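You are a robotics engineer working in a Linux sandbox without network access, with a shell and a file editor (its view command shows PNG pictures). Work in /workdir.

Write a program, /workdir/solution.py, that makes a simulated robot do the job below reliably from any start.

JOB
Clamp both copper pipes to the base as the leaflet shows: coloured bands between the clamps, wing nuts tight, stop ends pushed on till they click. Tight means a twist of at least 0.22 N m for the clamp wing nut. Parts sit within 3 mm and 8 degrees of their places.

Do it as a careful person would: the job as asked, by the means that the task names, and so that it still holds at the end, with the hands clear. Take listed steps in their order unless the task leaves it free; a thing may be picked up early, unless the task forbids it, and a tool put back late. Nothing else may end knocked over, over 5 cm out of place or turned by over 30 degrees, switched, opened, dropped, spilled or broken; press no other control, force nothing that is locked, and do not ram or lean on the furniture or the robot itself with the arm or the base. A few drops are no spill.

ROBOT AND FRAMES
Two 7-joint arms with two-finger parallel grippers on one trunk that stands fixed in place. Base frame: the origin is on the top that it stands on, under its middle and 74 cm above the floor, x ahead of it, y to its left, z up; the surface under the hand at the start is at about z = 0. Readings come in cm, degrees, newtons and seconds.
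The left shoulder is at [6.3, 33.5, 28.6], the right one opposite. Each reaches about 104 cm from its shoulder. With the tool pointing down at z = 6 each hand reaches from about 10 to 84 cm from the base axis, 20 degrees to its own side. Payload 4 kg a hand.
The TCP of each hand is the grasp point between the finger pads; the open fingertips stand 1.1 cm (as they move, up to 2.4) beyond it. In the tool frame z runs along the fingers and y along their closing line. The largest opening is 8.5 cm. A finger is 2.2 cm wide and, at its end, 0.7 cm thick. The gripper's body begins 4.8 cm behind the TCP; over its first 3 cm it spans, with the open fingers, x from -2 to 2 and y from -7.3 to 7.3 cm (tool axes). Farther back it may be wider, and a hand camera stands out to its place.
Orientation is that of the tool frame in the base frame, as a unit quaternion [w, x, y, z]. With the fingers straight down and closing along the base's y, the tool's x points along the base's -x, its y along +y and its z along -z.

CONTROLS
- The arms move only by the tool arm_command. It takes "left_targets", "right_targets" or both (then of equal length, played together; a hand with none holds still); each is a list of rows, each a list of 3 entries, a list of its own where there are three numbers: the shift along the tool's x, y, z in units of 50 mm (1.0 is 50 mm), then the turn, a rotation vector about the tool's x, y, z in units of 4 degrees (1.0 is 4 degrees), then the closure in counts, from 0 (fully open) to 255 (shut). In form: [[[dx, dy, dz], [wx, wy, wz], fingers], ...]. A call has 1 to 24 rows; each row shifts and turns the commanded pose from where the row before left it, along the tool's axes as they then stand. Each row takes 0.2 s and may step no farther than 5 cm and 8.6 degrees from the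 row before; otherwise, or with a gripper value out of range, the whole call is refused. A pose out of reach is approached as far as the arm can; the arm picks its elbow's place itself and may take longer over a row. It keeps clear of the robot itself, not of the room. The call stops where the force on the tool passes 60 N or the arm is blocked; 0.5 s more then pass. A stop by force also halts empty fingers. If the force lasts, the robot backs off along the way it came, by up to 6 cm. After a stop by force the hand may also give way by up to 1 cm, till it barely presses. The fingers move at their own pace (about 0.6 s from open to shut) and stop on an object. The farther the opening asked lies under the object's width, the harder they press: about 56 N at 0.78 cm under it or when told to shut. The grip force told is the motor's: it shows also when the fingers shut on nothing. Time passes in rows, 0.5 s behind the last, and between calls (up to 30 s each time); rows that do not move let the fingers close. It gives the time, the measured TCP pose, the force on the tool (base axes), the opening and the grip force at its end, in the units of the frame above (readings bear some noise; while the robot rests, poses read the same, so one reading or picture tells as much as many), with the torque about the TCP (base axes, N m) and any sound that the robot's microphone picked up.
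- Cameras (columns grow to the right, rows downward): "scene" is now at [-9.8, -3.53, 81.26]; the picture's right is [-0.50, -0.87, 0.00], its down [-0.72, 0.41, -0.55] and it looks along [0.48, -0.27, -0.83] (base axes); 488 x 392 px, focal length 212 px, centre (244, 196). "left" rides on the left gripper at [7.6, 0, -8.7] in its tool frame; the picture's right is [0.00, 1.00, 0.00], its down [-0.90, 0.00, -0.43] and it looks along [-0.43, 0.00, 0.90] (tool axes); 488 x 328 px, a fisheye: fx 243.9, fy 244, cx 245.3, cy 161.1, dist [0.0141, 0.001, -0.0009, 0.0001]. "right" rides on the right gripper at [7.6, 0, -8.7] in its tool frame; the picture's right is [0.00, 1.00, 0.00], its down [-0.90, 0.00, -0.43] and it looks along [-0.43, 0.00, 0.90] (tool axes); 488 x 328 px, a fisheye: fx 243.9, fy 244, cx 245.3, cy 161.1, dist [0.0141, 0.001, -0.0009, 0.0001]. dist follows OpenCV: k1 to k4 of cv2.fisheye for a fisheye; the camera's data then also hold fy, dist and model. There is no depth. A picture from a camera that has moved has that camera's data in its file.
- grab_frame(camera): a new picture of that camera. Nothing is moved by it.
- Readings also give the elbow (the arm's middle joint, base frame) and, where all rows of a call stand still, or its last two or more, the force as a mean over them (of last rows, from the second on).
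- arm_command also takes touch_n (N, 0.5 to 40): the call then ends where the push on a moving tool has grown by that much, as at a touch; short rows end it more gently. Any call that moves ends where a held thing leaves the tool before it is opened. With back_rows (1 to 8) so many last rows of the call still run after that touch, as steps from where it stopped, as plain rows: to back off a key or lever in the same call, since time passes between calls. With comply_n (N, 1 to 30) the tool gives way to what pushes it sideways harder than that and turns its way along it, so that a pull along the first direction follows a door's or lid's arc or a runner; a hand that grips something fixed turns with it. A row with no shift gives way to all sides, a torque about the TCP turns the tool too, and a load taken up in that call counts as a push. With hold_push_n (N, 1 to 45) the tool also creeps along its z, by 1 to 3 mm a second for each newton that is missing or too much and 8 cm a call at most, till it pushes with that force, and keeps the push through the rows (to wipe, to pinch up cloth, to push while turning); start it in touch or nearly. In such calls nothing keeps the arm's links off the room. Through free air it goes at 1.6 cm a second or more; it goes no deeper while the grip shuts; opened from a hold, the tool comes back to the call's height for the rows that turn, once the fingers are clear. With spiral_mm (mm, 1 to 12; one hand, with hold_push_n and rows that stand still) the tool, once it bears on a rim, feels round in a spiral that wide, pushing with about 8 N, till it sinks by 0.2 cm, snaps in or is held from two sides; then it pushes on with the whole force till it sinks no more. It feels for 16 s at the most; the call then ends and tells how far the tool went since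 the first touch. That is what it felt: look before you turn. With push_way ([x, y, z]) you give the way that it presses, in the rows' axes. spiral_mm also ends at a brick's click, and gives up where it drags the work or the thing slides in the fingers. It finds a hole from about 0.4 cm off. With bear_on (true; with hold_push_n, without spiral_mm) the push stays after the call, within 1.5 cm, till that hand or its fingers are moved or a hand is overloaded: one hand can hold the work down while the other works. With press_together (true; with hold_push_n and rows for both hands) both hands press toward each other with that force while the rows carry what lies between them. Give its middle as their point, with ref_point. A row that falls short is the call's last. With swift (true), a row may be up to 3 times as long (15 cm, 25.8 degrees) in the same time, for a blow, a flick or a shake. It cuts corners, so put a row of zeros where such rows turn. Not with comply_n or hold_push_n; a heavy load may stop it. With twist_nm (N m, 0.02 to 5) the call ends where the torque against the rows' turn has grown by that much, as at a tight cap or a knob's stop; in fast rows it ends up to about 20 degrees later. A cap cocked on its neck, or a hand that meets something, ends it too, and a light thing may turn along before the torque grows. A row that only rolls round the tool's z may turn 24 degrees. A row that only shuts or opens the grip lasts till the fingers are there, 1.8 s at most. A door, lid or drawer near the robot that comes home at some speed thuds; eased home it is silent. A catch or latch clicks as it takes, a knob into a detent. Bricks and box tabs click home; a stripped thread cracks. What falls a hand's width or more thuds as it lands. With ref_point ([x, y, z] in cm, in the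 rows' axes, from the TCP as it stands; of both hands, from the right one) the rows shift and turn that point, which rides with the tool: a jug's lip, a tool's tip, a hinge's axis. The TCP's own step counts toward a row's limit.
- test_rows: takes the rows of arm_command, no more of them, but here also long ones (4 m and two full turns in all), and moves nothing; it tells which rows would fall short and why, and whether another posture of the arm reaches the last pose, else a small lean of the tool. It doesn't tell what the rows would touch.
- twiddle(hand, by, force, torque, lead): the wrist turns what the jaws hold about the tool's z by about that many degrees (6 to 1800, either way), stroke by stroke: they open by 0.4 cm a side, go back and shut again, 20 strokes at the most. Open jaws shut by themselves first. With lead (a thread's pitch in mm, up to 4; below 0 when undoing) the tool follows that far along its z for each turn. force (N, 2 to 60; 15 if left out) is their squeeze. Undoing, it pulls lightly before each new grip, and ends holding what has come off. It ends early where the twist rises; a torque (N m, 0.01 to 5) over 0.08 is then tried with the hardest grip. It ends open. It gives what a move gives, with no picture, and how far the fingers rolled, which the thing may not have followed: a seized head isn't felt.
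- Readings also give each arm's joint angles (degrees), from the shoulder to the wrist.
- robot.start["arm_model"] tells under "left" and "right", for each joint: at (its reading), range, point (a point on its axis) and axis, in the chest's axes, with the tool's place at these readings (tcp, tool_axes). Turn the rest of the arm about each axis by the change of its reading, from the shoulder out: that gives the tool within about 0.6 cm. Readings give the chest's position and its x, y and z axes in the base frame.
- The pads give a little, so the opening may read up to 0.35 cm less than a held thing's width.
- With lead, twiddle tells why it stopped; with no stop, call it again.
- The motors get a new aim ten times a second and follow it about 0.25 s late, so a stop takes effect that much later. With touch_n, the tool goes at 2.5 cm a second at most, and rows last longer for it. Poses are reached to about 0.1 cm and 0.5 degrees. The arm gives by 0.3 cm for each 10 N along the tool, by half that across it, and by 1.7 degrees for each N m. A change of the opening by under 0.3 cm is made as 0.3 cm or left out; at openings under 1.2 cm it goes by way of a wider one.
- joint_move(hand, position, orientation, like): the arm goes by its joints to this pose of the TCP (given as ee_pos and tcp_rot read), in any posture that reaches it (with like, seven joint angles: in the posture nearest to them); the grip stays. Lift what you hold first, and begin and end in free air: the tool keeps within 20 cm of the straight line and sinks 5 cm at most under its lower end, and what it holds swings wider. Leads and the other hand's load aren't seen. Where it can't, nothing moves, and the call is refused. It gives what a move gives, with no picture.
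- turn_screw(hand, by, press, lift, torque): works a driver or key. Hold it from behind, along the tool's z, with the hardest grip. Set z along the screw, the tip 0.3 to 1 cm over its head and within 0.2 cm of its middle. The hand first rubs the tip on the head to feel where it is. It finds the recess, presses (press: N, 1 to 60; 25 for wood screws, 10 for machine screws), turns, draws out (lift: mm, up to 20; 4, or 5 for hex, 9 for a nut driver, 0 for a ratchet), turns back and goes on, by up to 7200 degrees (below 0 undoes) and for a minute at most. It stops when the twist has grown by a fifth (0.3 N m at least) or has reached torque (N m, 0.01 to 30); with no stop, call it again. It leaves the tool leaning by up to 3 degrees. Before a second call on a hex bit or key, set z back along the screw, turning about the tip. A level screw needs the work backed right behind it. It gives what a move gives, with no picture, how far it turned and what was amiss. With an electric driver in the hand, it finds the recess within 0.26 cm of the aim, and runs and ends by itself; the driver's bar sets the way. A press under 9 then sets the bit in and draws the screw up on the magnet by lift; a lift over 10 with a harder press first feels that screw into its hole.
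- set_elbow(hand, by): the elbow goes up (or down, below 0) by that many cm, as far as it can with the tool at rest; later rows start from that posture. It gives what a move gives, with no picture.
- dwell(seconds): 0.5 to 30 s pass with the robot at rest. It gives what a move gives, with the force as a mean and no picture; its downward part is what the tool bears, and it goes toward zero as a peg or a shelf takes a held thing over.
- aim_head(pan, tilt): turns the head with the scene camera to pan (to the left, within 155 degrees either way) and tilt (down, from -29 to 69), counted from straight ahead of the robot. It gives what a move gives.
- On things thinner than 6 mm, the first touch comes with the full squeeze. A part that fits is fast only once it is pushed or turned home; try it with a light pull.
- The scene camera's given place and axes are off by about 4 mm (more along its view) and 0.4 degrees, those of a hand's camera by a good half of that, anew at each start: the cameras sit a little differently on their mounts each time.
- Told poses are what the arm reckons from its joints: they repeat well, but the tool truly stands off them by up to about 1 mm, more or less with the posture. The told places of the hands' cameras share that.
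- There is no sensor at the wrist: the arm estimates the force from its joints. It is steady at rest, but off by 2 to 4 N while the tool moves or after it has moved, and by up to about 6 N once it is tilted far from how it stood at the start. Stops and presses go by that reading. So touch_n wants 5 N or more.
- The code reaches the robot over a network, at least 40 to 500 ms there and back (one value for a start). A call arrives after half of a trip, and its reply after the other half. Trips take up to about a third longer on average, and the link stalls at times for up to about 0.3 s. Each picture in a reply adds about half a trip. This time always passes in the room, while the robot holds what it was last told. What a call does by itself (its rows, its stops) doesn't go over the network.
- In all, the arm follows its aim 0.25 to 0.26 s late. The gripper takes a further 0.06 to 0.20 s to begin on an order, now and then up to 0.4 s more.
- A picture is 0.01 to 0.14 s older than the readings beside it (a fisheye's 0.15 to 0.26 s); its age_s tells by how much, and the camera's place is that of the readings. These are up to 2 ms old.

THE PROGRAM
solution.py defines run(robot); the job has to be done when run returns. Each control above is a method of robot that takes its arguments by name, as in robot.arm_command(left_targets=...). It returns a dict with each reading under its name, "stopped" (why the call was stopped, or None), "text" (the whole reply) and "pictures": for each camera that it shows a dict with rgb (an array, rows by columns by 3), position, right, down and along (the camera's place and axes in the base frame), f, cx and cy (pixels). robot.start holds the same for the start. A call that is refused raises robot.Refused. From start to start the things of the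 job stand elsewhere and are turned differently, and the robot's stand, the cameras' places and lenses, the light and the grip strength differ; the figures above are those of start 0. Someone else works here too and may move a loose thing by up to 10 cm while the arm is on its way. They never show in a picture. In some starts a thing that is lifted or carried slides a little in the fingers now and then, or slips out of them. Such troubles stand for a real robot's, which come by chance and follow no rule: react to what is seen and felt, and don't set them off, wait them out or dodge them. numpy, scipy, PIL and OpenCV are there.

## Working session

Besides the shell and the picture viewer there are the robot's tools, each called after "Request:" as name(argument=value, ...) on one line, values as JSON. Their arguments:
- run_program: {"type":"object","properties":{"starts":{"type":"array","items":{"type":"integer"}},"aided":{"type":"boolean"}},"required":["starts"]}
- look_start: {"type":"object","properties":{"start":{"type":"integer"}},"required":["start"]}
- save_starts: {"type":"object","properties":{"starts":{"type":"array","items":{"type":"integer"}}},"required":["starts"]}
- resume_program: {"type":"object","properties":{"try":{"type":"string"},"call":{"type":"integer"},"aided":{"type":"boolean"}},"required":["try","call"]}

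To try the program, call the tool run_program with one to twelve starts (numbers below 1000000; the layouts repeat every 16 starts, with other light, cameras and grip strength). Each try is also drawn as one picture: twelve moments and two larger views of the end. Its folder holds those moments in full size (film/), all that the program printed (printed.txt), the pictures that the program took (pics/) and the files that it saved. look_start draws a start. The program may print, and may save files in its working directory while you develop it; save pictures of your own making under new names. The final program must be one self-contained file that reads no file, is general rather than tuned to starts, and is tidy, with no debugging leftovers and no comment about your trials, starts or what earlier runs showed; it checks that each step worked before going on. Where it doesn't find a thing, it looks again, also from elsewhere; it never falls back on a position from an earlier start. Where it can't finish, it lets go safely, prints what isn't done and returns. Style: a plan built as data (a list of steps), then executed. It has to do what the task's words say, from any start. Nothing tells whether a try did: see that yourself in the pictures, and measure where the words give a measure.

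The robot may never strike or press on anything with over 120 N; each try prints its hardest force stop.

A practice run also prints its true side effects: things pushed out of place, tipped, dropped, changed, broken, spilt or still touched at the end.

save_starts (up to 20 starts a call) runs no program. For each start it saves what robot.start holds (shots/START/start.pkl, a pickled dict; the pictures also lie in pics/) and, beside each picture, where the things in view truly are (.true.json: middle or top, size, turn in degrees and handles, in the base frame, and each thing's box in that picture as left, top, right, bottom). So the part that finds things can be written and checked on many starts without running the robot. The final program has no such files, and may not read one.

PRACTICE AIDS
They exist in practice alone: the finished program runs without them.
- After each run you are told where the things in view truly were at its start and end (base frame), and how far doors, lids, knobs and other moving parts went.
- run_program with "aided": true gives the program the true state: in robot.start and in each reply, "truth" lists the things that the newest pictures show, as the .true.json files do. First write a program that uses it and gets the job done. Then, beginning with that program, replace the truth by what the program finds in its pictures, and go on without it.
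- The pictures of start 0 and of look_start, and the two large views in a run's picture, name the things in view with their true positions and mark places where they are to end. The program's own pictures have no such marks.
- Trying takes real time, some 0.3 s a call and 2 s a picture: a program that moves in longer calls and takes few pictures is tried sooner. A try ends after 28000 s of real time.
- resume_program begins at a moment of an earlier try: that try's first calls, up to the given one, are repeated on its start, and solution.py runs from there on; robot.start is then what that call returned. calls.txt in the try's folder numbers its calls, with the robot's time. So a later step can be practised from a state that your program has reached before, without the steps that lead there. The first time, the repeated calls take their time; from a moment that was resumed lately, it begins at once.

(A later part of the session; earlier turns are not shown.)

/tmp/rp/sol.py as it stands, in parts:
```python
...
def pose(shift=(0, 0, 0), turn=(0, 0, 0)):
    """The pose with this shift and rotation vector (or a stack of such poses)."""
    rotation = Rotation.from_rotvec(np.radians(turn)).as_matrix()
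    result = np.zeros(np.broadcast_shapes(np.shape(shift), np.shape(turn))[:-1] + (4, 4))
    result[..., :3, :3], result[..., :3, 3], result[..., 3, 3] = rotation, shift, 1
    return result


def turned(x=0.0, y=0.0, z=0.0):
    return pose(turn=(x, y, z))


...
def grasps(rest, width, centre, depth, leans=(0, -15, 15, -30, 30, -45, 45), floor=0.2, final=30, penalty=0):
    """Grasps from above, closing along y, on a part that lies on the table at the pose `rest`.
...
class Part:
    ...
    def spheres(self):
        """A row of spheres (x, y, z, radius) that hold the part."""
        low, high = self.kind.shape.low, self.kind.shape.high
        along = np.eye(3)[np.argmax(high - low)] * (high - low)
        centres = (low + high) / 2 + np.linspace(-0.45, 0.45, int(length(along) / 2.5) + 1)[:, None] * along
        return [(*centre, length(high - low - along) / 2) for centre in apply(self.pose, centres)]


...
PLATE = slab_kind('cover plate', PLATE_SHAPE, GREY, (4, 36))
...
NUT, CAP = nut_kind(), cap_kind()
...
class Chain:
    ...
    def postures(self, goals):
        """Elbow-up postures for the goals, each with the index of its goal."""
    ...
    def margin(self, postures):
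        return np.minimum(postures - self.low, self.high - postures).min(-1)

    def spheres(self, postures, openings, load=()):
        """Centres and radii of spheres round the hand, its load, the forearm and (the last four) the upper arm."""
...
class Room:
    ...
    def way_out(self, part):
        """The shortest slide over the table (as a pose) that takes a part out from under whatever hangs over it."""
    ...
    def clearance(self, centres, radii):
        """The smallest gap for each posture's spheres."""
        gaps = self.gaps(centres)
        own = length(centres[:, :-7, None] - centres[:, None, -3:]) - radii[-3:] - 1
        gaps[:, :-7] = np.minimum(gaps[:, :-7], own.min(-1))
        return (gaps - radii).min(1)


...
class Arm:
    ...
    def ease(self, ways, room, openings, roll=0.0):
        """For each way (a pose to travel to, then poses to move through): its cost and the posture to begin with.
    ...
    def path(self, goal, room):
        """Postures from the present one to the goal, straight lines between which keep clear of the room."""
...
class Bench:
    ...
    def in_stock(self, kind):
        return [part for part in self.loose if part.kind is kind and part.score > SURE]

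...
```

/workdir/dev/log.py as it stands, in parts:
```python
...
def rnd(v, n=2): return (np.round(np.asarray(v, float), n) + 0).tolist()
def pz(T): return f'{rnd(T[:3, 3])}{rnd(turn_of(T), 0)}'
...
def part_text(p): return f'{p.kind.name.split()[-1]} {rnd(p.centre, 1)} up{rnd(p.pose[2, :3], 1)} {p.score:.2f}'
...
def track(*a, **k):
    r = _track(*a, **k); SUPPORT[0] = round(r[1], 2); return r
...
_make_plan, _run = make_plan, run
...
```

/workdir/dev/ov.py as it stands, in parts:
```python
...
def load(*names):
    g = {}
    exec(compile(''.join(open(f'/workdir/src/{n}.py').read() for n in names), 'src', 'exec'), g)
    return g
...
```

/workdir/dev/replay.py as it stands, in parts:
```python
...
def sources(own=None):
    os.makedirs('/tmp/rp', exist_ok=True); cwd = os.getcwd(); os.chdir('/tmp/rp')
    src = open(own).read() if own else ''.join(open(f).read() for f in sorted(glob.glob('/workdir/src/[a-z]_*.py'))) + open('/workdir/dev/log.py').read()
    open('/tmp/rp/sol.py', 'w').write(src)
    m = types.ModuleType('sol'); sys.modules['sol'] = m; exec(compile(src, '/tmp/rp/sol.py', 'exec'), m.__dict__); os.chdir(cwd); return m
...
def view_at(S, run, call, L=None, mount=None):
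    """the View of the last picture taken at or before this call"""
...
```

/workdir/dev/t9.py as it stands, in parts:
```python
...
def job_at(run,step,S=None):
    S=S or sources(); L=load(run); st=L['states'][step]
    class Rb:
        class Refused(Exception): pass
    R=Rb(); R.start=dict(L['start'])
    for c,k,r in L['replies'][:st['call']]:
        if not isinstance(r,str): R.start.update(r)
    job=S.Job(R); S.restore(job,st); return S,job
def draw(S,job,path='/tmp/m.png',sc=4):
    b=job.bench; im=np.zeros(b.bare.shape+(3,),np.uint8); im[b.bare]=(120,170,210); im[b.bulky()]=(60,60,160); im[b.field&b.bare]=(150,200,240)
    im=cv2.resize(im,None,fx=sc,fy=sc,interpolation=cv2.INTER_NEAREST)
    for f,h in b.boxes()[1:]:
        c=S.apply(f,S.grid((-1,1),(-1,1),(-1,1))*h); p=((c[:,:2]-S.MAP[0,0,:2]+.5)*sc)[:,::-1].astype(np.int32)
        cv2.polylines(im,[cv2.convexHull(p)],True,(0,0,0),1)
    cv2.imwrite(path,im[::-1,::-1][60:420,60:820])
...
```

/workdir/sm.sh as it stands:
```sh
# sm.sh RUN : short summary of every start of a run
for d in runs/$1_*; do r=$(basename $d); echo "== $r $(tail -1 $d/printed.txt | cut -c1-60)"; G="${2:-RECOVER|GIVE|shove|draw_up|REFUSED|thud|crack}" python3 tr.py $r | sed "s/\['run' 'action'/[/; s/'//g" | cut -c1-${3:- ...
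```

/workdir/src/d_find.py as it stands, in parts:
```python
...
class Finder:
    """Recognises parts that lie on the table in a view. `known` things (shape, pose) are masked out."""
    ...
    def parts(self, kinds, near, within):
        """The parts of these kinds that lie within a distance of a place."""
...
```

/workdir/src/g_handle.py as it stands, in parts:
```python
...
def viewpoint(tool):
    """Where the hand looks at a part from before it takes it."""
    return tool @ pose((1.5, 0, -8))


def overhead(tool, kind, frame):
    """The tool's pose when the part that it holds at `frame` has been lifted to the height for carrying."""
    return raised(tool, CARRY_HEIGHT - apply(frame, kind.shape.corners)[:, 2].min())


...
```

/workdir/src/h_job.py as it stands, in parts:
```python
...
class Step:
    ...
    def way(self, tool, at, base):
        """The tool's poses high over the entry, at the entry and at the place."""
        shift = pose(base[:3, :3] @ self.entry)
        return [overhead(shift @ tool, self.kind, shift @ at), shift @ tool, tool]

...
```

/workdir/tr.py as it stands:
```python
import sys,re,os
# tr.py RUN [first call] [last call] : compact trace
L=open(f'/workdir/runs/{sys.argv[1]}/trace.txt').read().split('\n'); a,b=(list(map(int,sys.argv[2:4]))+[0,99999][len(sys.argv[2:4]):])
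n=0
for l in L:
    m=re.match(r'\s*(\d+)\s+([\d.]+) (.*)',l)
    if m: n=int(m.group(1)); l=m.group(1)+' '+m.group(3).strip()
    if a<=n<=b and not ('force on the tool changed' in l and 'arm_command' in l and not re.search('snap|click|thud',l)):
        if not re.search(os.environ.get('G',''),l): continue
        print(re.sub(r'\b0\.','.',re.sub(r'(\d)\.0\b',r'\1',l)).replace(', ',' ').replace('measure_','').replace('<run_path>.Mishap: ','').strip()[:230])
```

View /tmp/m.png

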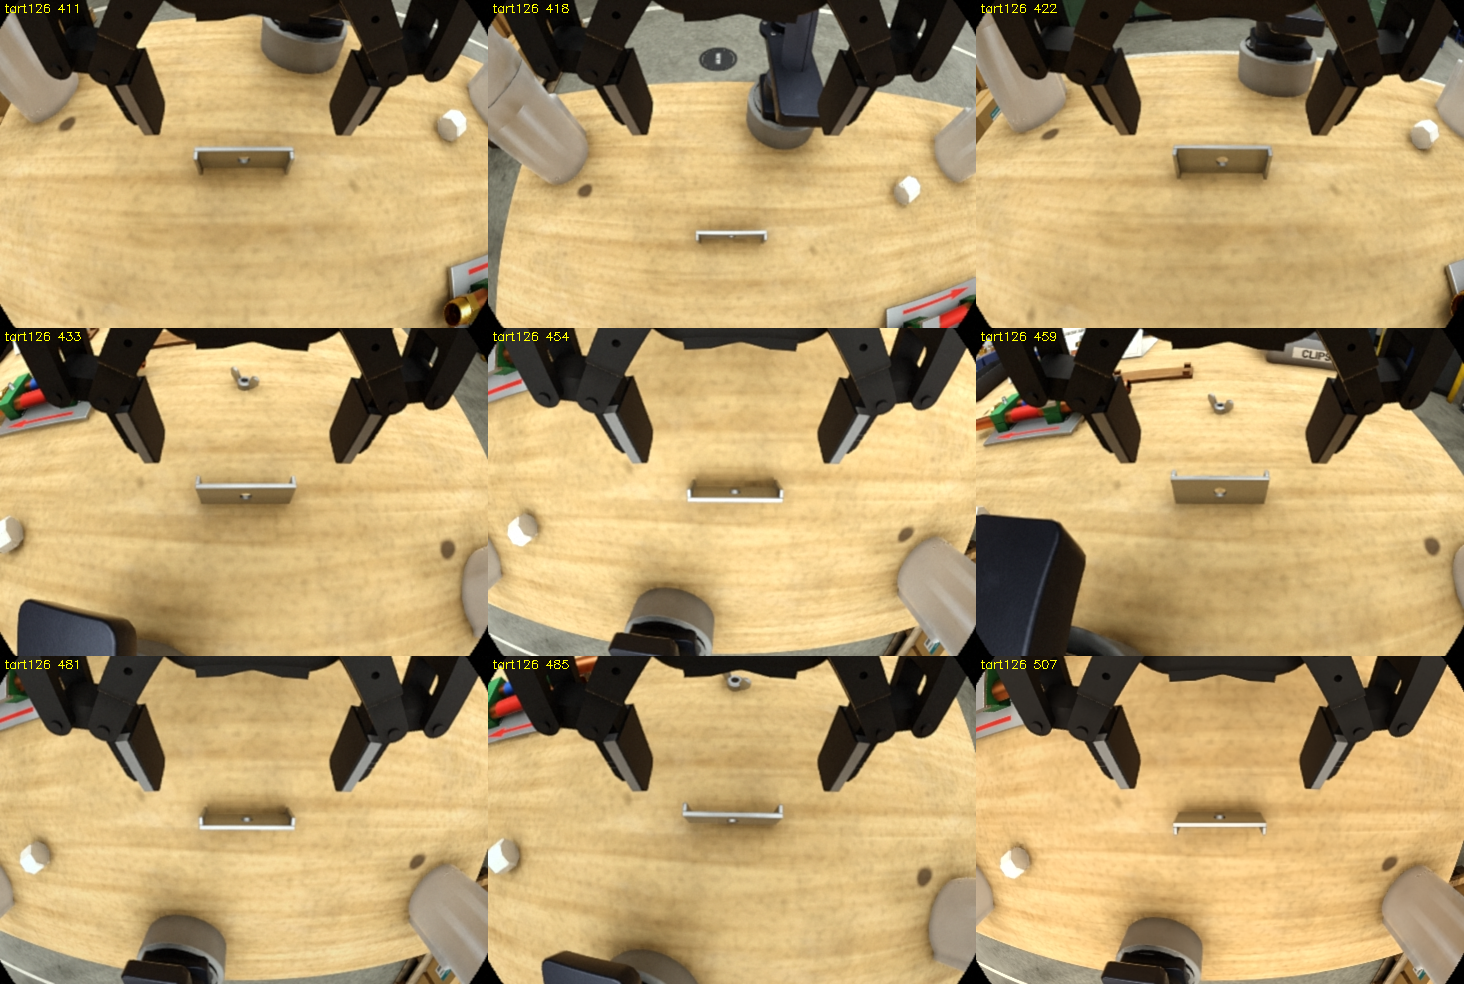

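```bash
cd /workdir; cat > dev/t20.py <<'E'
import sys; sys.path.insert(0,'/workdir/dev')
from t9 import *
S=sources(); run='035_start126'; L=load(run); np.set_printoptions(precision=2,suppress=True)
T=S.pose((17,-7,0))@S.PLATE.rests[2]
v=view_at(S,run,485,L); p=[p for p in S.Finder(v).parts([S.PLATE],T[:3,3],10)][0]; T=p.pose; print(S.pz(T))
rng=[(1.0,0.15)]*2+[S.FIXED]*3+[(9,3)]
import time
for c in (411,418,422,433,454,459,481,485,507):
    v=view_at(S,run,c,L); t=time.time()
    out=[]
    for F in (S.pose((.4,-.3,0))@T, T@S.turned(x=180), S.pose((5,4,0))@T,S.pose((-4,-5,0))@T):
        f,s=S.track(v,S.PLATE_SHAPE,F,rng,(0.3,0.3,0.02,0.2,0.2,6),axes=np.eye(4)); out.append((S.rnd(f[:3,3]),round(s,2)))
    print(c,out,round(time.time()-t,1))
E
python3 dev/t20.py
cat > dev/t21.py <<'E'
import sys; sys.path.insert(0,'/workdir/dev')
from t9 import *
S,job=job_at('035_start115',15); draw(S,job); np.set_printoptions(precision=2,suppress=True,linewidth=200)
plan=S._make_plan(); step=plan[15]
for part in job.bench.in_stock(S.CAP):
    print(S.part_text(part), S.pz(part.pose), job.room(job.arms[0],True,but=part).way_out(part)[:3,3])
    for arm in job.arms:
        room=job.room(arm,True,but=part)
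        for g in S.CAP.grasps[:14]:
            t=part.pose@g.tool; res=[]
            for tt in (S.viewpoint(t),t,S.overhead(t,S.CAP,part.pose)):
                q,i=arm.chain.postures(tt[None])
                if not len(q): res.append(None); continue
                res.append(round(room.clearance(*arm.chain.spheres(q,(3.05,4.45))).max(),1))
            print(arm.name,t[:3,2],t[:3,0],res,arm.ease([[S.viewpoint(t),t,S.overhead(t,S.CAP,part.pose)]],room,(3.05,4.45))[0])
    m,c=job.plan(part,step); print(c, m and (m.arm.name,m.rest is None))
E
python3 dev/t21.py
```

```text
[16.9, -7.25, 1.5][127.0, 0.0, -127.0]
411 [([16.87, -7.2, 1.53], np.float64(0.96)), ([16.15, -7.19, 1.5], np.float64(0.9)), ([22.51, -4.3, 1.5], np.float64(0.27)), ([12.98, -12.16, 1.5], np.float64(0.29))] 1.9
418 [([16.89, -7.2, 1.5], np.float64(0.86)), ([16.83, -7.19, 1.5], np.float64(0.79)), ([21.96, -4.28, 1.5], np.float64(0.48)), ([13.96, -10.91, 1.5], np.float64(0.45))] 1.3
422 [([16.87, -7.23, 1.56], np.float64(0.98)), ([16.11, -7.2, 1.49], np.float64(0.92)), ([21.85, -3.25, 1.5], np.float64(0.17)), ([13.09, -12.23, 1.5], np.float64(0.34))] 2.1
433 [([16.89, -7.25, 1.52], np.float64(1.0)), ([16.2, -7.24, 1.51], np.float64(0.75)), ([22.25, -2.96, 1.5], np.float64(0.31)), ([12.46, -11.24, 1.5], np.float64(0.28))] 1.9
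454 [([16.91, -7.28, 1.51], np.float64(0.94)), ([16.21, -7.27, 1.5], np.float64(0.83)), ([21.88, -3.26, 1.5], np.float64(0.41)), ([13.1, -11.45, 1.5], np.float64(0.37))] 1.7
459 [([16.93, -7.22, 1.51], np.float64(1.0)), ([16.23, -7.24, 1.5], np.float64(0.73)), ([22.1, -2.82, 1.51], np.float64(0.45)), ([13.46, -11.45, 1.5], np.float64(0.27))] 1.9
481 [([16.92, -7.27, 1.51], np.float64(0.89)), ([16.22, -7.3, 1.5], np.float64(0.77)), ([21.85, -3.26, 1.51], np.float64(0.36)), ([13.15, -11.41, 1.51], np.float64(0.35))] 1.7
485 [([16.9, -7.25, 1.51], np.float64(0.95)), ([16.2, -7.05, 1.5], np.float64(0.81)), ([22.16, -2.88, 1.5], np.float64(0.31)), ([12.72, -11.3, 1.5], np.float64(0.37))] 1.6
507 [([17.73, -7.31, 1.51], np.float64(0.79)), ([17.03, -7.04, 1.51], np.float64(0.98)), ([21.99, -3.33, 1.5], np.float64(0.33)), ([13.29, -11.38, 1.51], np.float64(0.34))] 1.6
end [13.0, 26.2, 1.6] up[0.0, 0.0, 1.0] 0.90 [13.0, 26.22, 1.55][0.0, 0.0, 113.0] [0. 0. 0.]
left [ 0. -0. -1.] [ 0.39 -0.92  0.  ] [None, None, None] [inf]
left [ 0. -0. -1.] [-0.39  0.92 -0.  ] [None, None, None] [inf]
left [-0.1   0.24 -0.97] [ 0.38 -0.89 -0.26] [None, None, None] [inf]
left [-0.1   0.24 -0.97] [-0.38  0.89  0.26] [None, None, None] [inf]
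left [ 0.1  -0.24 -0.97] [ 0.38 -0.89  0.26] [None, None, None] [inf]
left [ 0.1  -0.24 -0.97] [-0.38  0.89 -0.26] [None, None, None] [inf]
left [-0.2   0.46 -0.87] [ 0.34 -0.8  -0.5 ] [np.float64(3.8), np.float64(0.3), np.float64(1.9)] [109.9]
left [-0.2   0.46 -0.87] [-0.34  0.8   0.5 ] [np.float64(2.9), np.float64(0.3), np.float64(0.4)] [107.97]
left [ 0.2  -0.46 -0.87] [ 0.34 -0.8   0.5 ] [None, None, None] [inf]
left [ 0.2  -0.46 -0.87] [-0.34  0.8  -0.5 ] [None, None, None] [inf]
left [-0.28  0.65 -0.71] [ 0.28 -0.65 -0.71] [np.float64(2.5), np.float64(0.4), np.float64(1.9)] [31.33]
left [-0.28  0.65 -0.71] [-0.28  0.65  0.71] [np.float64(5.2), np.float64(0.4), np.float64(1.9)] [50.56]
left [ 0.28 -0.65 -0.71] [ 0.28 -0.65  0.71] [None, None, None] [inf]
left [ 0.28 -0.65 -0.71] [-0.28  0.65 -0.71] [None, None, None] [inf]
right [ 0. -0. -1.] [ 0.39 -0.92  0.  ] [np.float64(-1.8), np.float64(-3.2), np.float64(-3.2)] [inf]
right [ 0. -0. -1.] [-0.39  0.92 -0.  ] [np.float64(-5.0), np.float64(-4.9), np.float64(-4.9)] [inf]
right [-0.1   0.24 -0.97] [ 0.38 -0.89 -0.26] [np.float64(3.8), np.float64(0.4), np.float64(0.6)] [21.35]
right [-0.1   0.24 -0.97] [-0.38  0.89  0.26] [np.float64(-2.2), np.float64(-2.8), np.float64(-2.8)] [inf]
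right [ 0.1  -0.24 -0.97] [ 0.38 -0.89  0.26] [np.float64(-7.9), np.float64(-7.7), np.float64(-9.2)] [inf]
right [ 0.1  -0.24 -0.97] [-0.38  0.89 -0.26] [np.float64(-7.3), np.float64(-7.7), np.float64(-9.2)] [inf]
right [-0.2   0.46 -0.87] [ 0.34 -0.8  -0.5 ] [np.float64(4.6), np.float64(0.4), np.float64(1.9)] [34.06]
right [-0.2   0.46 -0.87] [-0.34  0.8   0.5 ] [np.float64(2.9), np.float64(0.4), np.float64(0.4)] [48.15]
right [ 0.2  -0.46 -0.87] [ 0.34 -0.8   0.5 ] [None, None, None] [inf]
right [ 0.2  -0.46 -0.87] [-0.34  0.8  -0.5 ] [None, None, None] [inf]
right [-0.28  0.65 -0.71] [ 0.28 -0.65 -0.71] [np.float64(2.6), np.float64(0.4), np.float64(1.9)] [38.79]
right [-0.28  0.65 -0.71] [-0.28  0.65  0.71] [np.float64(5.2), np.float64(0.4), np.float64(1.9)] [64.2]
right [ 0.28 -0.65 -0.71] [ 0.28 -0.65  0.71] [None, None, None] [inf]
right [ 0.28 -0.65 -0.71] [-0.28  0.65 -0.71] [None, None, None] [inf]
inf ('left', True)
end [17.5, 0.6, 1.5] up[0.0, 0.0, 1.0] 0.88 [17.46, 0.6, 1.54][0.0, 0.0, -86.0] [0. 0. 0.]
left [ 0. -0. -1.] [-0.07  1.   -0.  ] [np.float64(3.6), np.float64(0.5), np.float64(3.7)] [52.1]
left [ 0. -0. -1.] [ 0.07 -1.    0.  ] [np.float64(3.3), np.float64(0.5), np.float64(3.7)] [30.84]
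left [ 0.02 -0.26 -0.97] [-0.07  0.96 -0.26] [np.float64(4.0), np.float64(0.4), np.float64(4.3)] [108.71]
left [ 0.02 -0.26 -0.97] [ 0.07 -0.96  0.26] [np.float64(4.1), np.float64(0.4), np.float64(4.3)] [78.07]
left [-0.02  0.26 -0.97] [-0.07  0.96  0.26] [np.float64(3.7), np.float64(0.4), np.float64(3.3)] [48.25]
left [-0.02  0.26 -0.97] [ 0.07 -0.96 -0.26] [np.float64(3.9), np.float64(0.4), np.float64(3.3)] [20.2]
left [ 0.04 -0.5  -0.86] [-0.06  0.86 -0.5 ] [None, None, None] [inf]
left [ 0.04 -0.5  -0.86] [ 0.06 -0.86  0.5 ] [None, None, None] [inf]
left [-0.03  0.5  -0.87] [-0.06  0.87  0.5 ] [np.float64(4.8), np.float64(0.4), np.float64(4.6)] [50.93]
left [-0.03  0.5  -0.87] [ 0.06 -0.87 -0.5 ] [np.float64(5.5), np.float64(0.4), np.float64(4.6)] [20.61]
left [ 0.05 -0.71 -0.71] [-0.05  0.7  -0.71] [None, None, None] [inf]
left [ 0.05 -0.71 -0.71] [ 0.05 -0.7   0.71] [None, None, None] [inf]
left [-0.05  0.7  -0.71] [-0.05  0.71  0.71] [np.float64(2.2), np.float64(0.4), np.float64(4.1)] [56.75]
left [-0.05  0.7  -0.71] [ 0.05 -0.71 -0.71] [np.float64(1.7), np.float64(0.4), np.float64(4.1)] [21.6]
right [ 0. -0. -1.] [-0.07  1.   -0.  ] [np.float64(3.2), np.float64(0.5), np.float64(3.6)] [18.99]
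right [ 0. -0. -1.] [ 0.07 -1.    0.  ] [np.float64(3.5), np.float64(0.5), np.float64(3.6)] [28.9]
right [ 0.02 -0.26 -0.97] [-0.07  0.96 -0.26] [np.float64(4.1), np.float64(0.4), np.float64(3.3)] [12.51]
right [ 0.02 -0.26 -0.97] [ 0.07 -0.96  0.26] [np.float64(3.6), np.float64(0.4), np.float64(3.3)] [30.58]
right [-0.02  0.26 -0.97] [-0.07  0.96  0.26] [np.float64(3.9), np.float64(0.4), np.float64(4.2)] [85.99]
right [-0.02  0.26 -0.97] [ 0.07 -0.96 -0.26] [np.float64(4.0), np.float64(0.4), np.float64(4.2)] [113.28]
right [ 0.04 -0.5  -0.86] [-0.06  0.86 -0.5 ] [np.float64(2.7), np.float64(0.4), np.float64(4.7)] [12.27]
right [ 0.04 -0.5  -0.86] [ 0.06 -0.86  0.5 ] [np.float64(4.4), np.float64(0.4), np.float64(4.7)] [31.44]
right [-0.03  0.5  -0.87] [-0.06  0.87  0.5 ] [None, None, None] [inf]
right [-0.03  0.5  -0.87] [ 0.06 -0.87 -0.5 ] [None, None, None] [inf]
right [ 0.05 -0.71 -0.71] [-0.05  0.7  -0.71] [np.float64(-2.7), np.float64(0.4), np.float64(1.6)] [inf]
right [ 0.05 -0.71 -0.71] [ 0.05 -0.7   0.71] [np.float64(-1.8), np.float64(0.4), np.float64(1.6)] [inf]
right [-0.05  0.7  -0.71] [-0.05  0.71  0.71] [None, None, None] [inf]
right [-0.05  0.7  -0.71] [ 0.05 -0.71 -0.71] [None, None, None] [inf]
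inf ('left', True)
```

View /tmp/m.png

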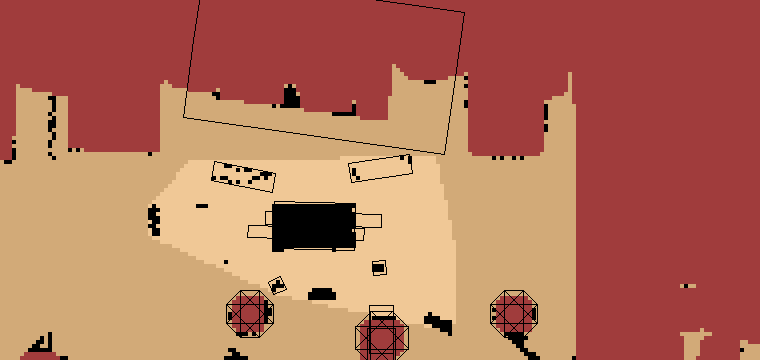

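```bash
cd /workdir; cat > dev/t21.py <<'E'
import sys; sys.path.insert(0,'/workdir/dev')
from t9 import *
S,job=job_at('035_start115',15); np.set_printoptions(precision=2,suppress=True,linewidth=200)
plan=S._make_plan(); step=plan[15]; at=job.bench.base@step.places[0]; print(S.pz(at)); print(job.arms[0].chain.low,job.arms[0].chain.high)
for arm in job.arms:
    room=job.room(arm,True,assembly=False)
    for g in S.CAP.grasps[:14]:
        t=at@g.tool; res=[]; way=step.way(t,at,job.bench.base)
        for tt in way:
            q,i=arm.chain.postures(tt[None])
            if not len(q): res.append(None); continue
            c=room.clearance(*arm.chain.spheres(q,(3.05,4.45))); res.append((round(float(c.max()),1),round(float(arm.chain.margin(q).max())),S.rnd(q[arm.chain.margin(q).argmax()],0)))
        print(arm.name,t[:3,2],t[:3,0],res,arm.ease([way],room,(3.05,4.45))[0])
E
python3 dev/t21.py; python3 - <<'E'
import json,glob
for i in range(16):
    for f in sorted(glob.glob(f'/workdir/shots/{i}/pics/*scene*.true.json')+glob.glob(f'/workdir/shots/{i}/pics/*.true.json')):
        T=json.load(open(f)); T=T if isinstance(T,list) else T.get('things',T)
        b=[t for t in T if 'base' in t['name']]
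        if b: print(i,b[0].get('centre') or b[0],b[0].get('yaw')); break
E
```

```text
[26.55, 32.47, 2.63][0.0, 0.0, 88.0]
[-175. -126. -175.    2. -175. -117. -175.] [175. 126. 175. 145. 175. 117. 175.]
left [ 0.  0. -1.] [-0.03 -1.   -0.  ] [(4.7, 4, [-70.0, 22.0, -78.0, 141.0, -144.0, -40.0, -125.0]), None, None] [inf]
left [ 0.  0. -1.] [0.03 1.   0.  ] [(4.7, 4, [-70.0, 22.0, -78.0, 141.0, -145.0, -40.0, 56.0]), None, None] [inf]
left [ 0.01  0.26 -0.97] [-0.03 -0.97 -0.26] [(4.3, 4, [-43.0, 28.0, -78.0, 141.0, -129.0, -56.0, -162.0]), None, None] [inf]
left [ 0.01  0.26 -0.97] [0.03 0.97 0.26] [(4.3, 4, [-43.0, 28.0, -78.0, 141.0, -129.0, -56.0, 18.0]), None, None] [inf]
left [-0.01 -0.26 -0.97] [-0.03 -0.97  0.26] [(4.5, 7, [-84.0, 32.0, -77.0, 138.0, -154.0, -40.0, -101.0]), None, None] [inf]
left [-0.01 -0.26 -0.97] [ 0.03  0.97 -0.26] [(4.5, 7, [-84.0, 32.0, -77.0, 138.0, -154.0, -40.0, 79.0]), None, None] [inf]
left [ 0.01  0.5  -0.87] [-0.02 -0.87 -0.5 ] [(3.9, 6, [-18.0, 45.0, -78.0, 139.0, -125.0, -80.0, 169.0]), None, (1.4, 5, [-6.0, 72.0, -76.0, 140.0, -110.0, -92.0, 143.0])] [inf]
left [ 0.01  0.5  -0.87] [0.02 0.87 0.5 ] [(3.9, 6, [-18.0, 45.0, -78.0, 139.0, -125.0, -80.0, -12.0]), None, (1.4, 5, [-6.0, 72.0, -76.0, 140.0, -110.0, -92.0, -37.0])] [inf]
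left [-0.01 -0.5  -0.87] [-0.02 -0.87  0.5 ] [(3.7, 12, [-92.0, 51.0, -80.0, 133.0, -151.0, -49.0, -97.0]), (1.4, 9, [-88.0, 75.0, -78.0, 136.0, -119.0, -52.0, -123.0]), (1.4, 5, [-83.0, 75.0, -78.0, 140.0, -115.0, -48.0, -132.0])] [86.2]
left [-0.01 -0.5  -0.87] [ 0.02  0.87 -0.5 ] [(3.7, 12, [-92.0, 51.0, -80.0, 133.0, -151.0, -49.0, 83.0]), (1.4, 8, [-88.0, 75.0, -78.0, 137.0, -119.0, -52.0, 57.0]), (1.4, 5, [-83.0, 75.0, -78.0, 140.0, -115.0, -48.0, 48.0])] [75.75]
left [ 0.02  0.71 -0.71] [-0.02 -0.71 -0.71] [(4.3, 11, [-1.0, 64.0, -78.0, 134.0, -127.0, -102.0, 148.0]), (1.5, 10, [11.0, 63.0, -49.0, 135.0, -114.0, -79.0, 149.0]), (1.5, 13, [15.0, 63.0, -49.0, 132.0, -118.0, -79.0, 150.0])] [61.91]
left [ 0.02  0.71 -0.71] [0.02 0.71 0.71] [(2.9, 11, [-1.0, 64.0, -78.0, 134.0, -127.0, -102.0, -32.0]), (1.5, 9, [11.0, 63.0, -49.0, 136.0, -114.0, -79.0, -31.0]), (1.5, 13, [15.0, 63.0, -49.0, 132.0, -118.0, -79.0, -30.0])] [88.68]
left [-0.02 -0.71 -0.71] [-0.02 -0.71  0.71] [(4.4, 18, [-96.0, 65.0, -77.0, 127.0, -155.0, -57.0, -87.0]), (1.5, 18, [-96.0, 88.0, -78.0, 127.0, -128.0, -61.0, -105.0]), (1.5, 14, [-92.0, 84.0, -74.0, 131.0, -129.0, -52.0, -107.0])] [52.87]
left [-0.02 -0.71 -0.71] [ 0.02  0.71 -0.71] [(4.4, 18, [-96.0, 65.0, -77.0, 127.0, -155.0, -57.0, 93.0]), (1.5, 18, [-96.0, 88.0, -78.0, 127.0, -128.0, -61.0, 75.0]), (1.5, 14, [-92.0, 84.0, -74.0, 131.0, -129.0, -52.0, 73.0])] [40.1]
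right [ 0.  0. -1.] [-0.03 -1.   -0.  ] [(5.3, 13, [81.0, 76.0, 79.0, 15.0, 104.0, -101.0, 23.0]), (1.6, 25, [82.0, 77.0, 50.0, 27.0, 132.0, -85.0, 27.0]), (1.6, 38, [86.0, 71.0, 45.0, 42.0, 137.0, -78.0, 32.0])] [63.24]
right [ 0.  0. -1.] [0.03 1.   0.  ] [(5.3, 13, [81.0, 76.0, 79.0, 15.0, 104.0, -101.0, -157.0]), (1.6, 25, [82.0, 77.0, 50.0, 27.0, -48.0, 85.0, 27.0]), (1.6, 40, [80.0, 68.0, 26.0, 42.0, -25.0, 74.0, 26.0])] [50.15]
right [ 0.01  0.26 -0.97] [-0.03 -0.97 -0.26] [(5.1, 48, [90.0, 60.0, 50.0, 58.0, 127.0, -67.0, 43.0]), (1.5, 55, [91.0, 67.0, 50.0, 62.0, 120.0, -60.0, 48.0]), (1.5, 57, [93.0, 64.0, 50.0, 70.0, 118.0, -57.0, 54.0])] [33.28]
right [ 0.01  0.26 -0.97] [0.03 0.97 0.26] [(5.1, 55, [82.0, 55.0, 26.0, 57.0, -30.0, 59.0, 33.0]), (1.5, 60, [89.0, 65.0, 44.0, 62.0, -54.0, 57.0, 46.0]), (1.5, 68, [83.0, 58.0, 26.0, 70.0, -37.0, 46.0, 42.0])] [13.46]
right [-0.01 -0.26 -0.97] [-0.03 -0.97  0.26] [None, None, None] [inf]
right [-0.01 -0.26 -0.97] [ 0.03  0.97 -0.26] [None, None, None] [inf]
right [ 0.01  0.5  -0.87] [-0.02 -0.87 -0.5 ] [(5.0, 64, [94.0, 54.0, 50.0, 81.0, 107.0, -49.0, 67.0]), (1.4, 63, [83.0, 56.0, 25.0, 82.0, 112.0, -30.0, 72.0]), (1.4, 58, [41.0, 64.0, -50.0, 87.0, -105.0, -29.0, -34.0])] [38.8]
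right [ 0.01  0.5  -0.87] [0.02 0.87 0.5 ] [(5.0, 67, [44.0, 57.0, -50.0, 78.0, 54.0, 37.0, -17.0]), (1.4, 64, [54.0, 58.0, -27.0, 81.0, 34.0, 18.0, -5.0]), (1.4, 58, [41.0, 64.0, -50.0, 87.0, 75.0, 29.0, -34.0])] [40.32]
right [-0.01 -0.5  -0.87] [-0.02 -0.87  0.5 ] [None, None, None] [inf]
right [-0.01 -0.5  -0.87] [ 0.02  0.87 -0.5 ] [None, None, None] [inf]
right [ 0.02  0.71 -0.71] [-0.02 -0.71 -0.71] [(5.1, 51, [29.0, 74.0, -78.0, 94.0, -72.0, -42.0, -49.0]), (1.5, 50, [36.0, 70.0, -54.0, 95.0, -53.0, -24.0, -78.0]), (1.5, 45, [35.0, 66.0, -49.0, 100.0, -42.0, -22.0, -91.0])] [43.82]
right [ 0.02  0.71 -0.71] [0.02 0.71 0.71] [(5.1, 51, [29.0, 74.0, -78.0, 94.0, 108.0, 42.0, -49.0]), (1.5, 50, [36.0, 70.0, -54.0, 95.0, -53.0, -24.0, 102.0]), (1.5, 45, [35.0, 67.0, -49.0, 100.0, -42.0, -22.0, 89.0])] [56.86]
right [-0.02 -0.71 -0.71] [-0.02 -0.71  0.71] [None, None, None] [inf]
right [-0.02 -0.71 -0.71] [ 0.02  0.71 -0.71] [None, None, None] [inf]
1 [33.0, 22.0, 2.8] -90.0
3 [28.0, 17.0, 2.8] -90.0
6 [33.0, -18.0, 2.8] -90.0
9 [33.0, 22.0, 2.8] -90.0
13 [33.0, 22.0, 2.8] -90.0
```

```bash
cd /workdir; for d in runs/03[0-5]_*; do echo -n "$(basename $d) "; grep -m1 -o 'look_around base \[[^]]*\]\[[^]]*\]' $d/trace.txt || echo; done | awk '{n=$1; sub(/.*start/,"",n); print n%16, $0}' | sort -n -u -k1,1; ls shots
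```

```text
0 030_start0 look_around base [33.11, -18.04, 0.0][0.0, 0.0, -1.0]
1 033_start113 look_around base [32.97, 22.08, 0.0][0.0, 0.0, 0.0]
2 033_start114 look_around base [27.8, 7.16, 0.0][0.0, 0.0, 0.0]
3 033_start115 look_around base [27.85, 17.06, 0.0][0.0, 0.0, 0.0]
4 035_start116 look_around base [32.96, -17.89, 0.0][0.0, 0.0, 0.0]
5 030_start5 look_around base [33.09, 21.8, 0.0][0.0, 0.0, 0.0]
6 035_start118 look_around base [32.92, -18.05, 0.0][0.0, 0.0, 0.0]
7 030_start7 look_around base [32.87, 22.03, 0.0][0.0, 0.0, 0.0]
8 031_start104 look_around base [33.19, -18.11, 0.0][0.0, 0.0, 0.0]
9 035_start121 look_around base [33.03, 21.87, 0.0][0.0, 0.0, 0.0]
10 031_start106 look_around base [33.13, -8.12, 0.0][0.0, 0.0, 0.0]
11 032_start107 look_around base [32.95, 22.1, 0.0][0.0, 0.0, 0.0]
12 031_start108 look_around base [28.0, 6.91, 0.0][0.0, 0.0, 0.0]
13 035_start125 look_around base [32.88, 22.05, 0.0][0.0, 0.0, 0.0]
14 035_start126 look_around base [32.98, 21.93, 0.0][0.0, 0.0, 0.0]
15 035_start127 look_around base [32.97, 22.07, 0.0][0.0, 0.0, 0.0]
0
1
10
11
12
13
14
15
2
3
4
5
6
7
8
9
```

```bash
cd /workdir; sh sm.sh 035 'RECOVER|GIVE|shove|REFUSED|thud|crack|reseat|fitted False' 200
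```

```text
== 035_start104 Done.
232 RECOVER the fingers did not close on the clamp shell as they should [ put_on fetch take grab fail]
664 shove False -1.2:8/0 -1.2:13/0 -1.8:12/0 -1.9:18/-0 -2:21/-2 -2.2:26/-5 -2.3:30/-6 -2.5:34/-9 -2.4:5/-9
693 shove True 1.4:11/0 1.3:17/-2 1.2:22/-6 1:28/-11 .5:24/-14 .3:31/-14 .4:5/-14
771 shove True -36.1:-5/2 -35.6:-5/2 -35.4:-8/3 -35.3:-15/3 -35:-18/5 -34.7:-21/7 -34.1:-16/8 -34.1:3/8
== 035_start106 Done.
245 reseat done
295 reseat done
416 RECOVER stopped in row 4 (right hand): the held thing left the tool; the commanded pose is now the measured one [ put_on fetch set_down move play send]
501 REFUSED joint_move it found no way there; nothing moved
648 REFUSED joint_move it found no way there; nothing moved
796 shove True 8.1:2/-2 8:7/-2 7.9:10/-2 7.8:15/-2 7.6:19/-3 7.1:16/-4 7.1:-5/-4
860 shove True -24.2:-10/1 -24.2:-15/3 -24:-19/6 -23.9:-22/6 -23.6:-25/8 -23.2:-23/10 -22.9:-24/10 -22.9:-3/10
871 fitted False [0 0 0][0 0 0] s0.65
== 035_start115 Not done: push a stop end onto the red pipe; see the stop en
608 RECOVER a place is out of reach of the left arm [ push_on fetch take go]
610 RECOVER a place is out of reach of the left arm [ push_on fetch take go]
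612 RECOVER a place is out of reach of the left arm [ push_on fetch take go]
614 RECOVER a place is out of reach of the left arm [ push_on fetch take go]
616 RECOVER a place is out of reach of the left arm [ push_on fetch take go]
618 RECOVER a place is out of reach of the left arm [ push_on fetch take go]
== 035_start116 Done.
647 shove True -.8:11/0 -1.3:10/-0 -1.4:13/-0 -1.5:19/-1 -1.7:22/-3 -1.8:26/-4 -2.2:24/-6 -2.4:29/-7 -2.4:3/-7
659 fitted False [0 0 0][0 0 0] s0.67
663 fitted False [0 0 0][0 0 0] s0
738 shove True -34.1:-8/4 -34:-13/5 -33.8:-16/6 -33.5:-20/7 -33.3:-23/11 -32.8:-21/12 -32.6:-24/12 -32.7:0/12
== 035_start117 Done.
652 shove False 38.8:10/-0 38.7:17/-2 38.5:20/-4 38.1:22/-7 37.9:25/-10 37.6:29/-14 37.4:32/-18 37.7:8/-15
683 shove True 41.6:8/1 41.6:14/1 41.3:17/-2 41.2:20/-5 41:23/-7 40.7:25/-9 40.2:23/-10 40.2:3/-10
735 shove True 4.4:-4/2 4.4:-9/3 4.5:-15/3 4.6:-18/5 5.2:-15/6 5.2:2/6
== 035_start118 Done.
648 shove True -1:6/-0 -1.1:10/-1 -1.6:8/-1 -1.7:14/-1 -1.8:18/-3 -2:22/-5 -2.3:24/-8 -2.7:24/-8 -2.6:1/-8
708 shove False -35.6:-5/2 -35.3:-6/2 -35:-9/2 -34.9:-15/3 -34.6:-18/7 -34.4:-22/9 -34.1:-26/12 -33.9:-27/15 -33.7:-31/16 -34:-4/11
742 shove True -37.5:-9/-0 -37.5:-13/1 -37.3:-16/4 -37.2:-18/5 -36.9:-22/9 -36.8:-25/11 -36.5:-29/14 -36:-26/17 -35.8:-30/18 -36.1:-4/15
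== 035_start121 Done.
659 shove True 38.6:5/-4 38.6:14/-4 38.4:18/-5 38.1:16/-6 37.7:17/-7 37.7:-4/-7
734 shove False 3.5:-6/1 3.6:-13/1 4.2:-11/1 4.2:-16/2 4.4:-20/4 4.6:-23/6 4.7:-27/10 4.9:-31/11 4.7:-3/9
764 shove True 1.6:-11/0 1.7:-18/3 1.9:-23/6 2:-27/9 2.4:-27/12 2.8:-29/12 2.6:-5/11
== 035_start125 Done.
84 RECOVER the fingers did not close on the clamp shell as they should [ put_on fetch take grab fail]
237 reseat done
660 shove False 38.8:10/0 38.6:14/-2 38.4:17/-5 38.1:21/-10 37.9:25/-13 37.6:28/-16 37.3:31/-20 37.1:35/-22 37.4:8/-20
692 shove True 41.7:8/-0 41.6:13/-1 41.5:17/-2 41.2:19/-7 41:22/-11 40.9:26/-11 40.4:24/-13 40.2:28/-13 40.3:3/-13
754 shove False 5.1:-12/9 5.1:-18/10 5.3:-22/14 5.5:-26/17 5.6:-28/21 5.8:-33/25 5.9:-35/27 6.1:-40/30 5.7:-14/21
784 shove True 1:-11/2 1.1:-17/4 1.3:-23/9 1.4:-26/12 1.7:-30/16 1.9:-35/20 2.3:-32/23 2.5:-38/23 2.2:-7/17
== 035_start126 dev: gave up
83 RECOVER the fingers did not close on the clamp shell as they should [ put_on fetch take grab fail]
160 RECOVER stopped in row 4 (left hand): the held thing left the tool; the commanded pose is now the measured one [ clear_site take lift move play send]
254 reseat done
411 RECOVER the cover plate is not seen where it was [ put_on fetch take inspect fail]
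422 RECOVER the cover plate is not seen where it was [ put_on fetch take inspect fail]
433 RECOVER the cover plate is not seen where it was [ put_on fetch take inspect fail]
459 RECOVER the cover plate is not seen where it was [ put_on fetch take inspect fail]
507 GIVE UP the cover plate is not seen where it was
== 035_start127 Done.
182 reseat done
233 reseat done
675 shove True 38.7:6/-1 38.6:12/-2 38.4:14/-2 38:16/-3 37.7:17/-3 37.7:-5/-3
743 shove True 4.4:-2/0 4.7:-7/0 4.8:-11/0 4.8:-14/1 5:-19/3 5.2:-25/5 5.8:-21/6 5.7:3/6
```

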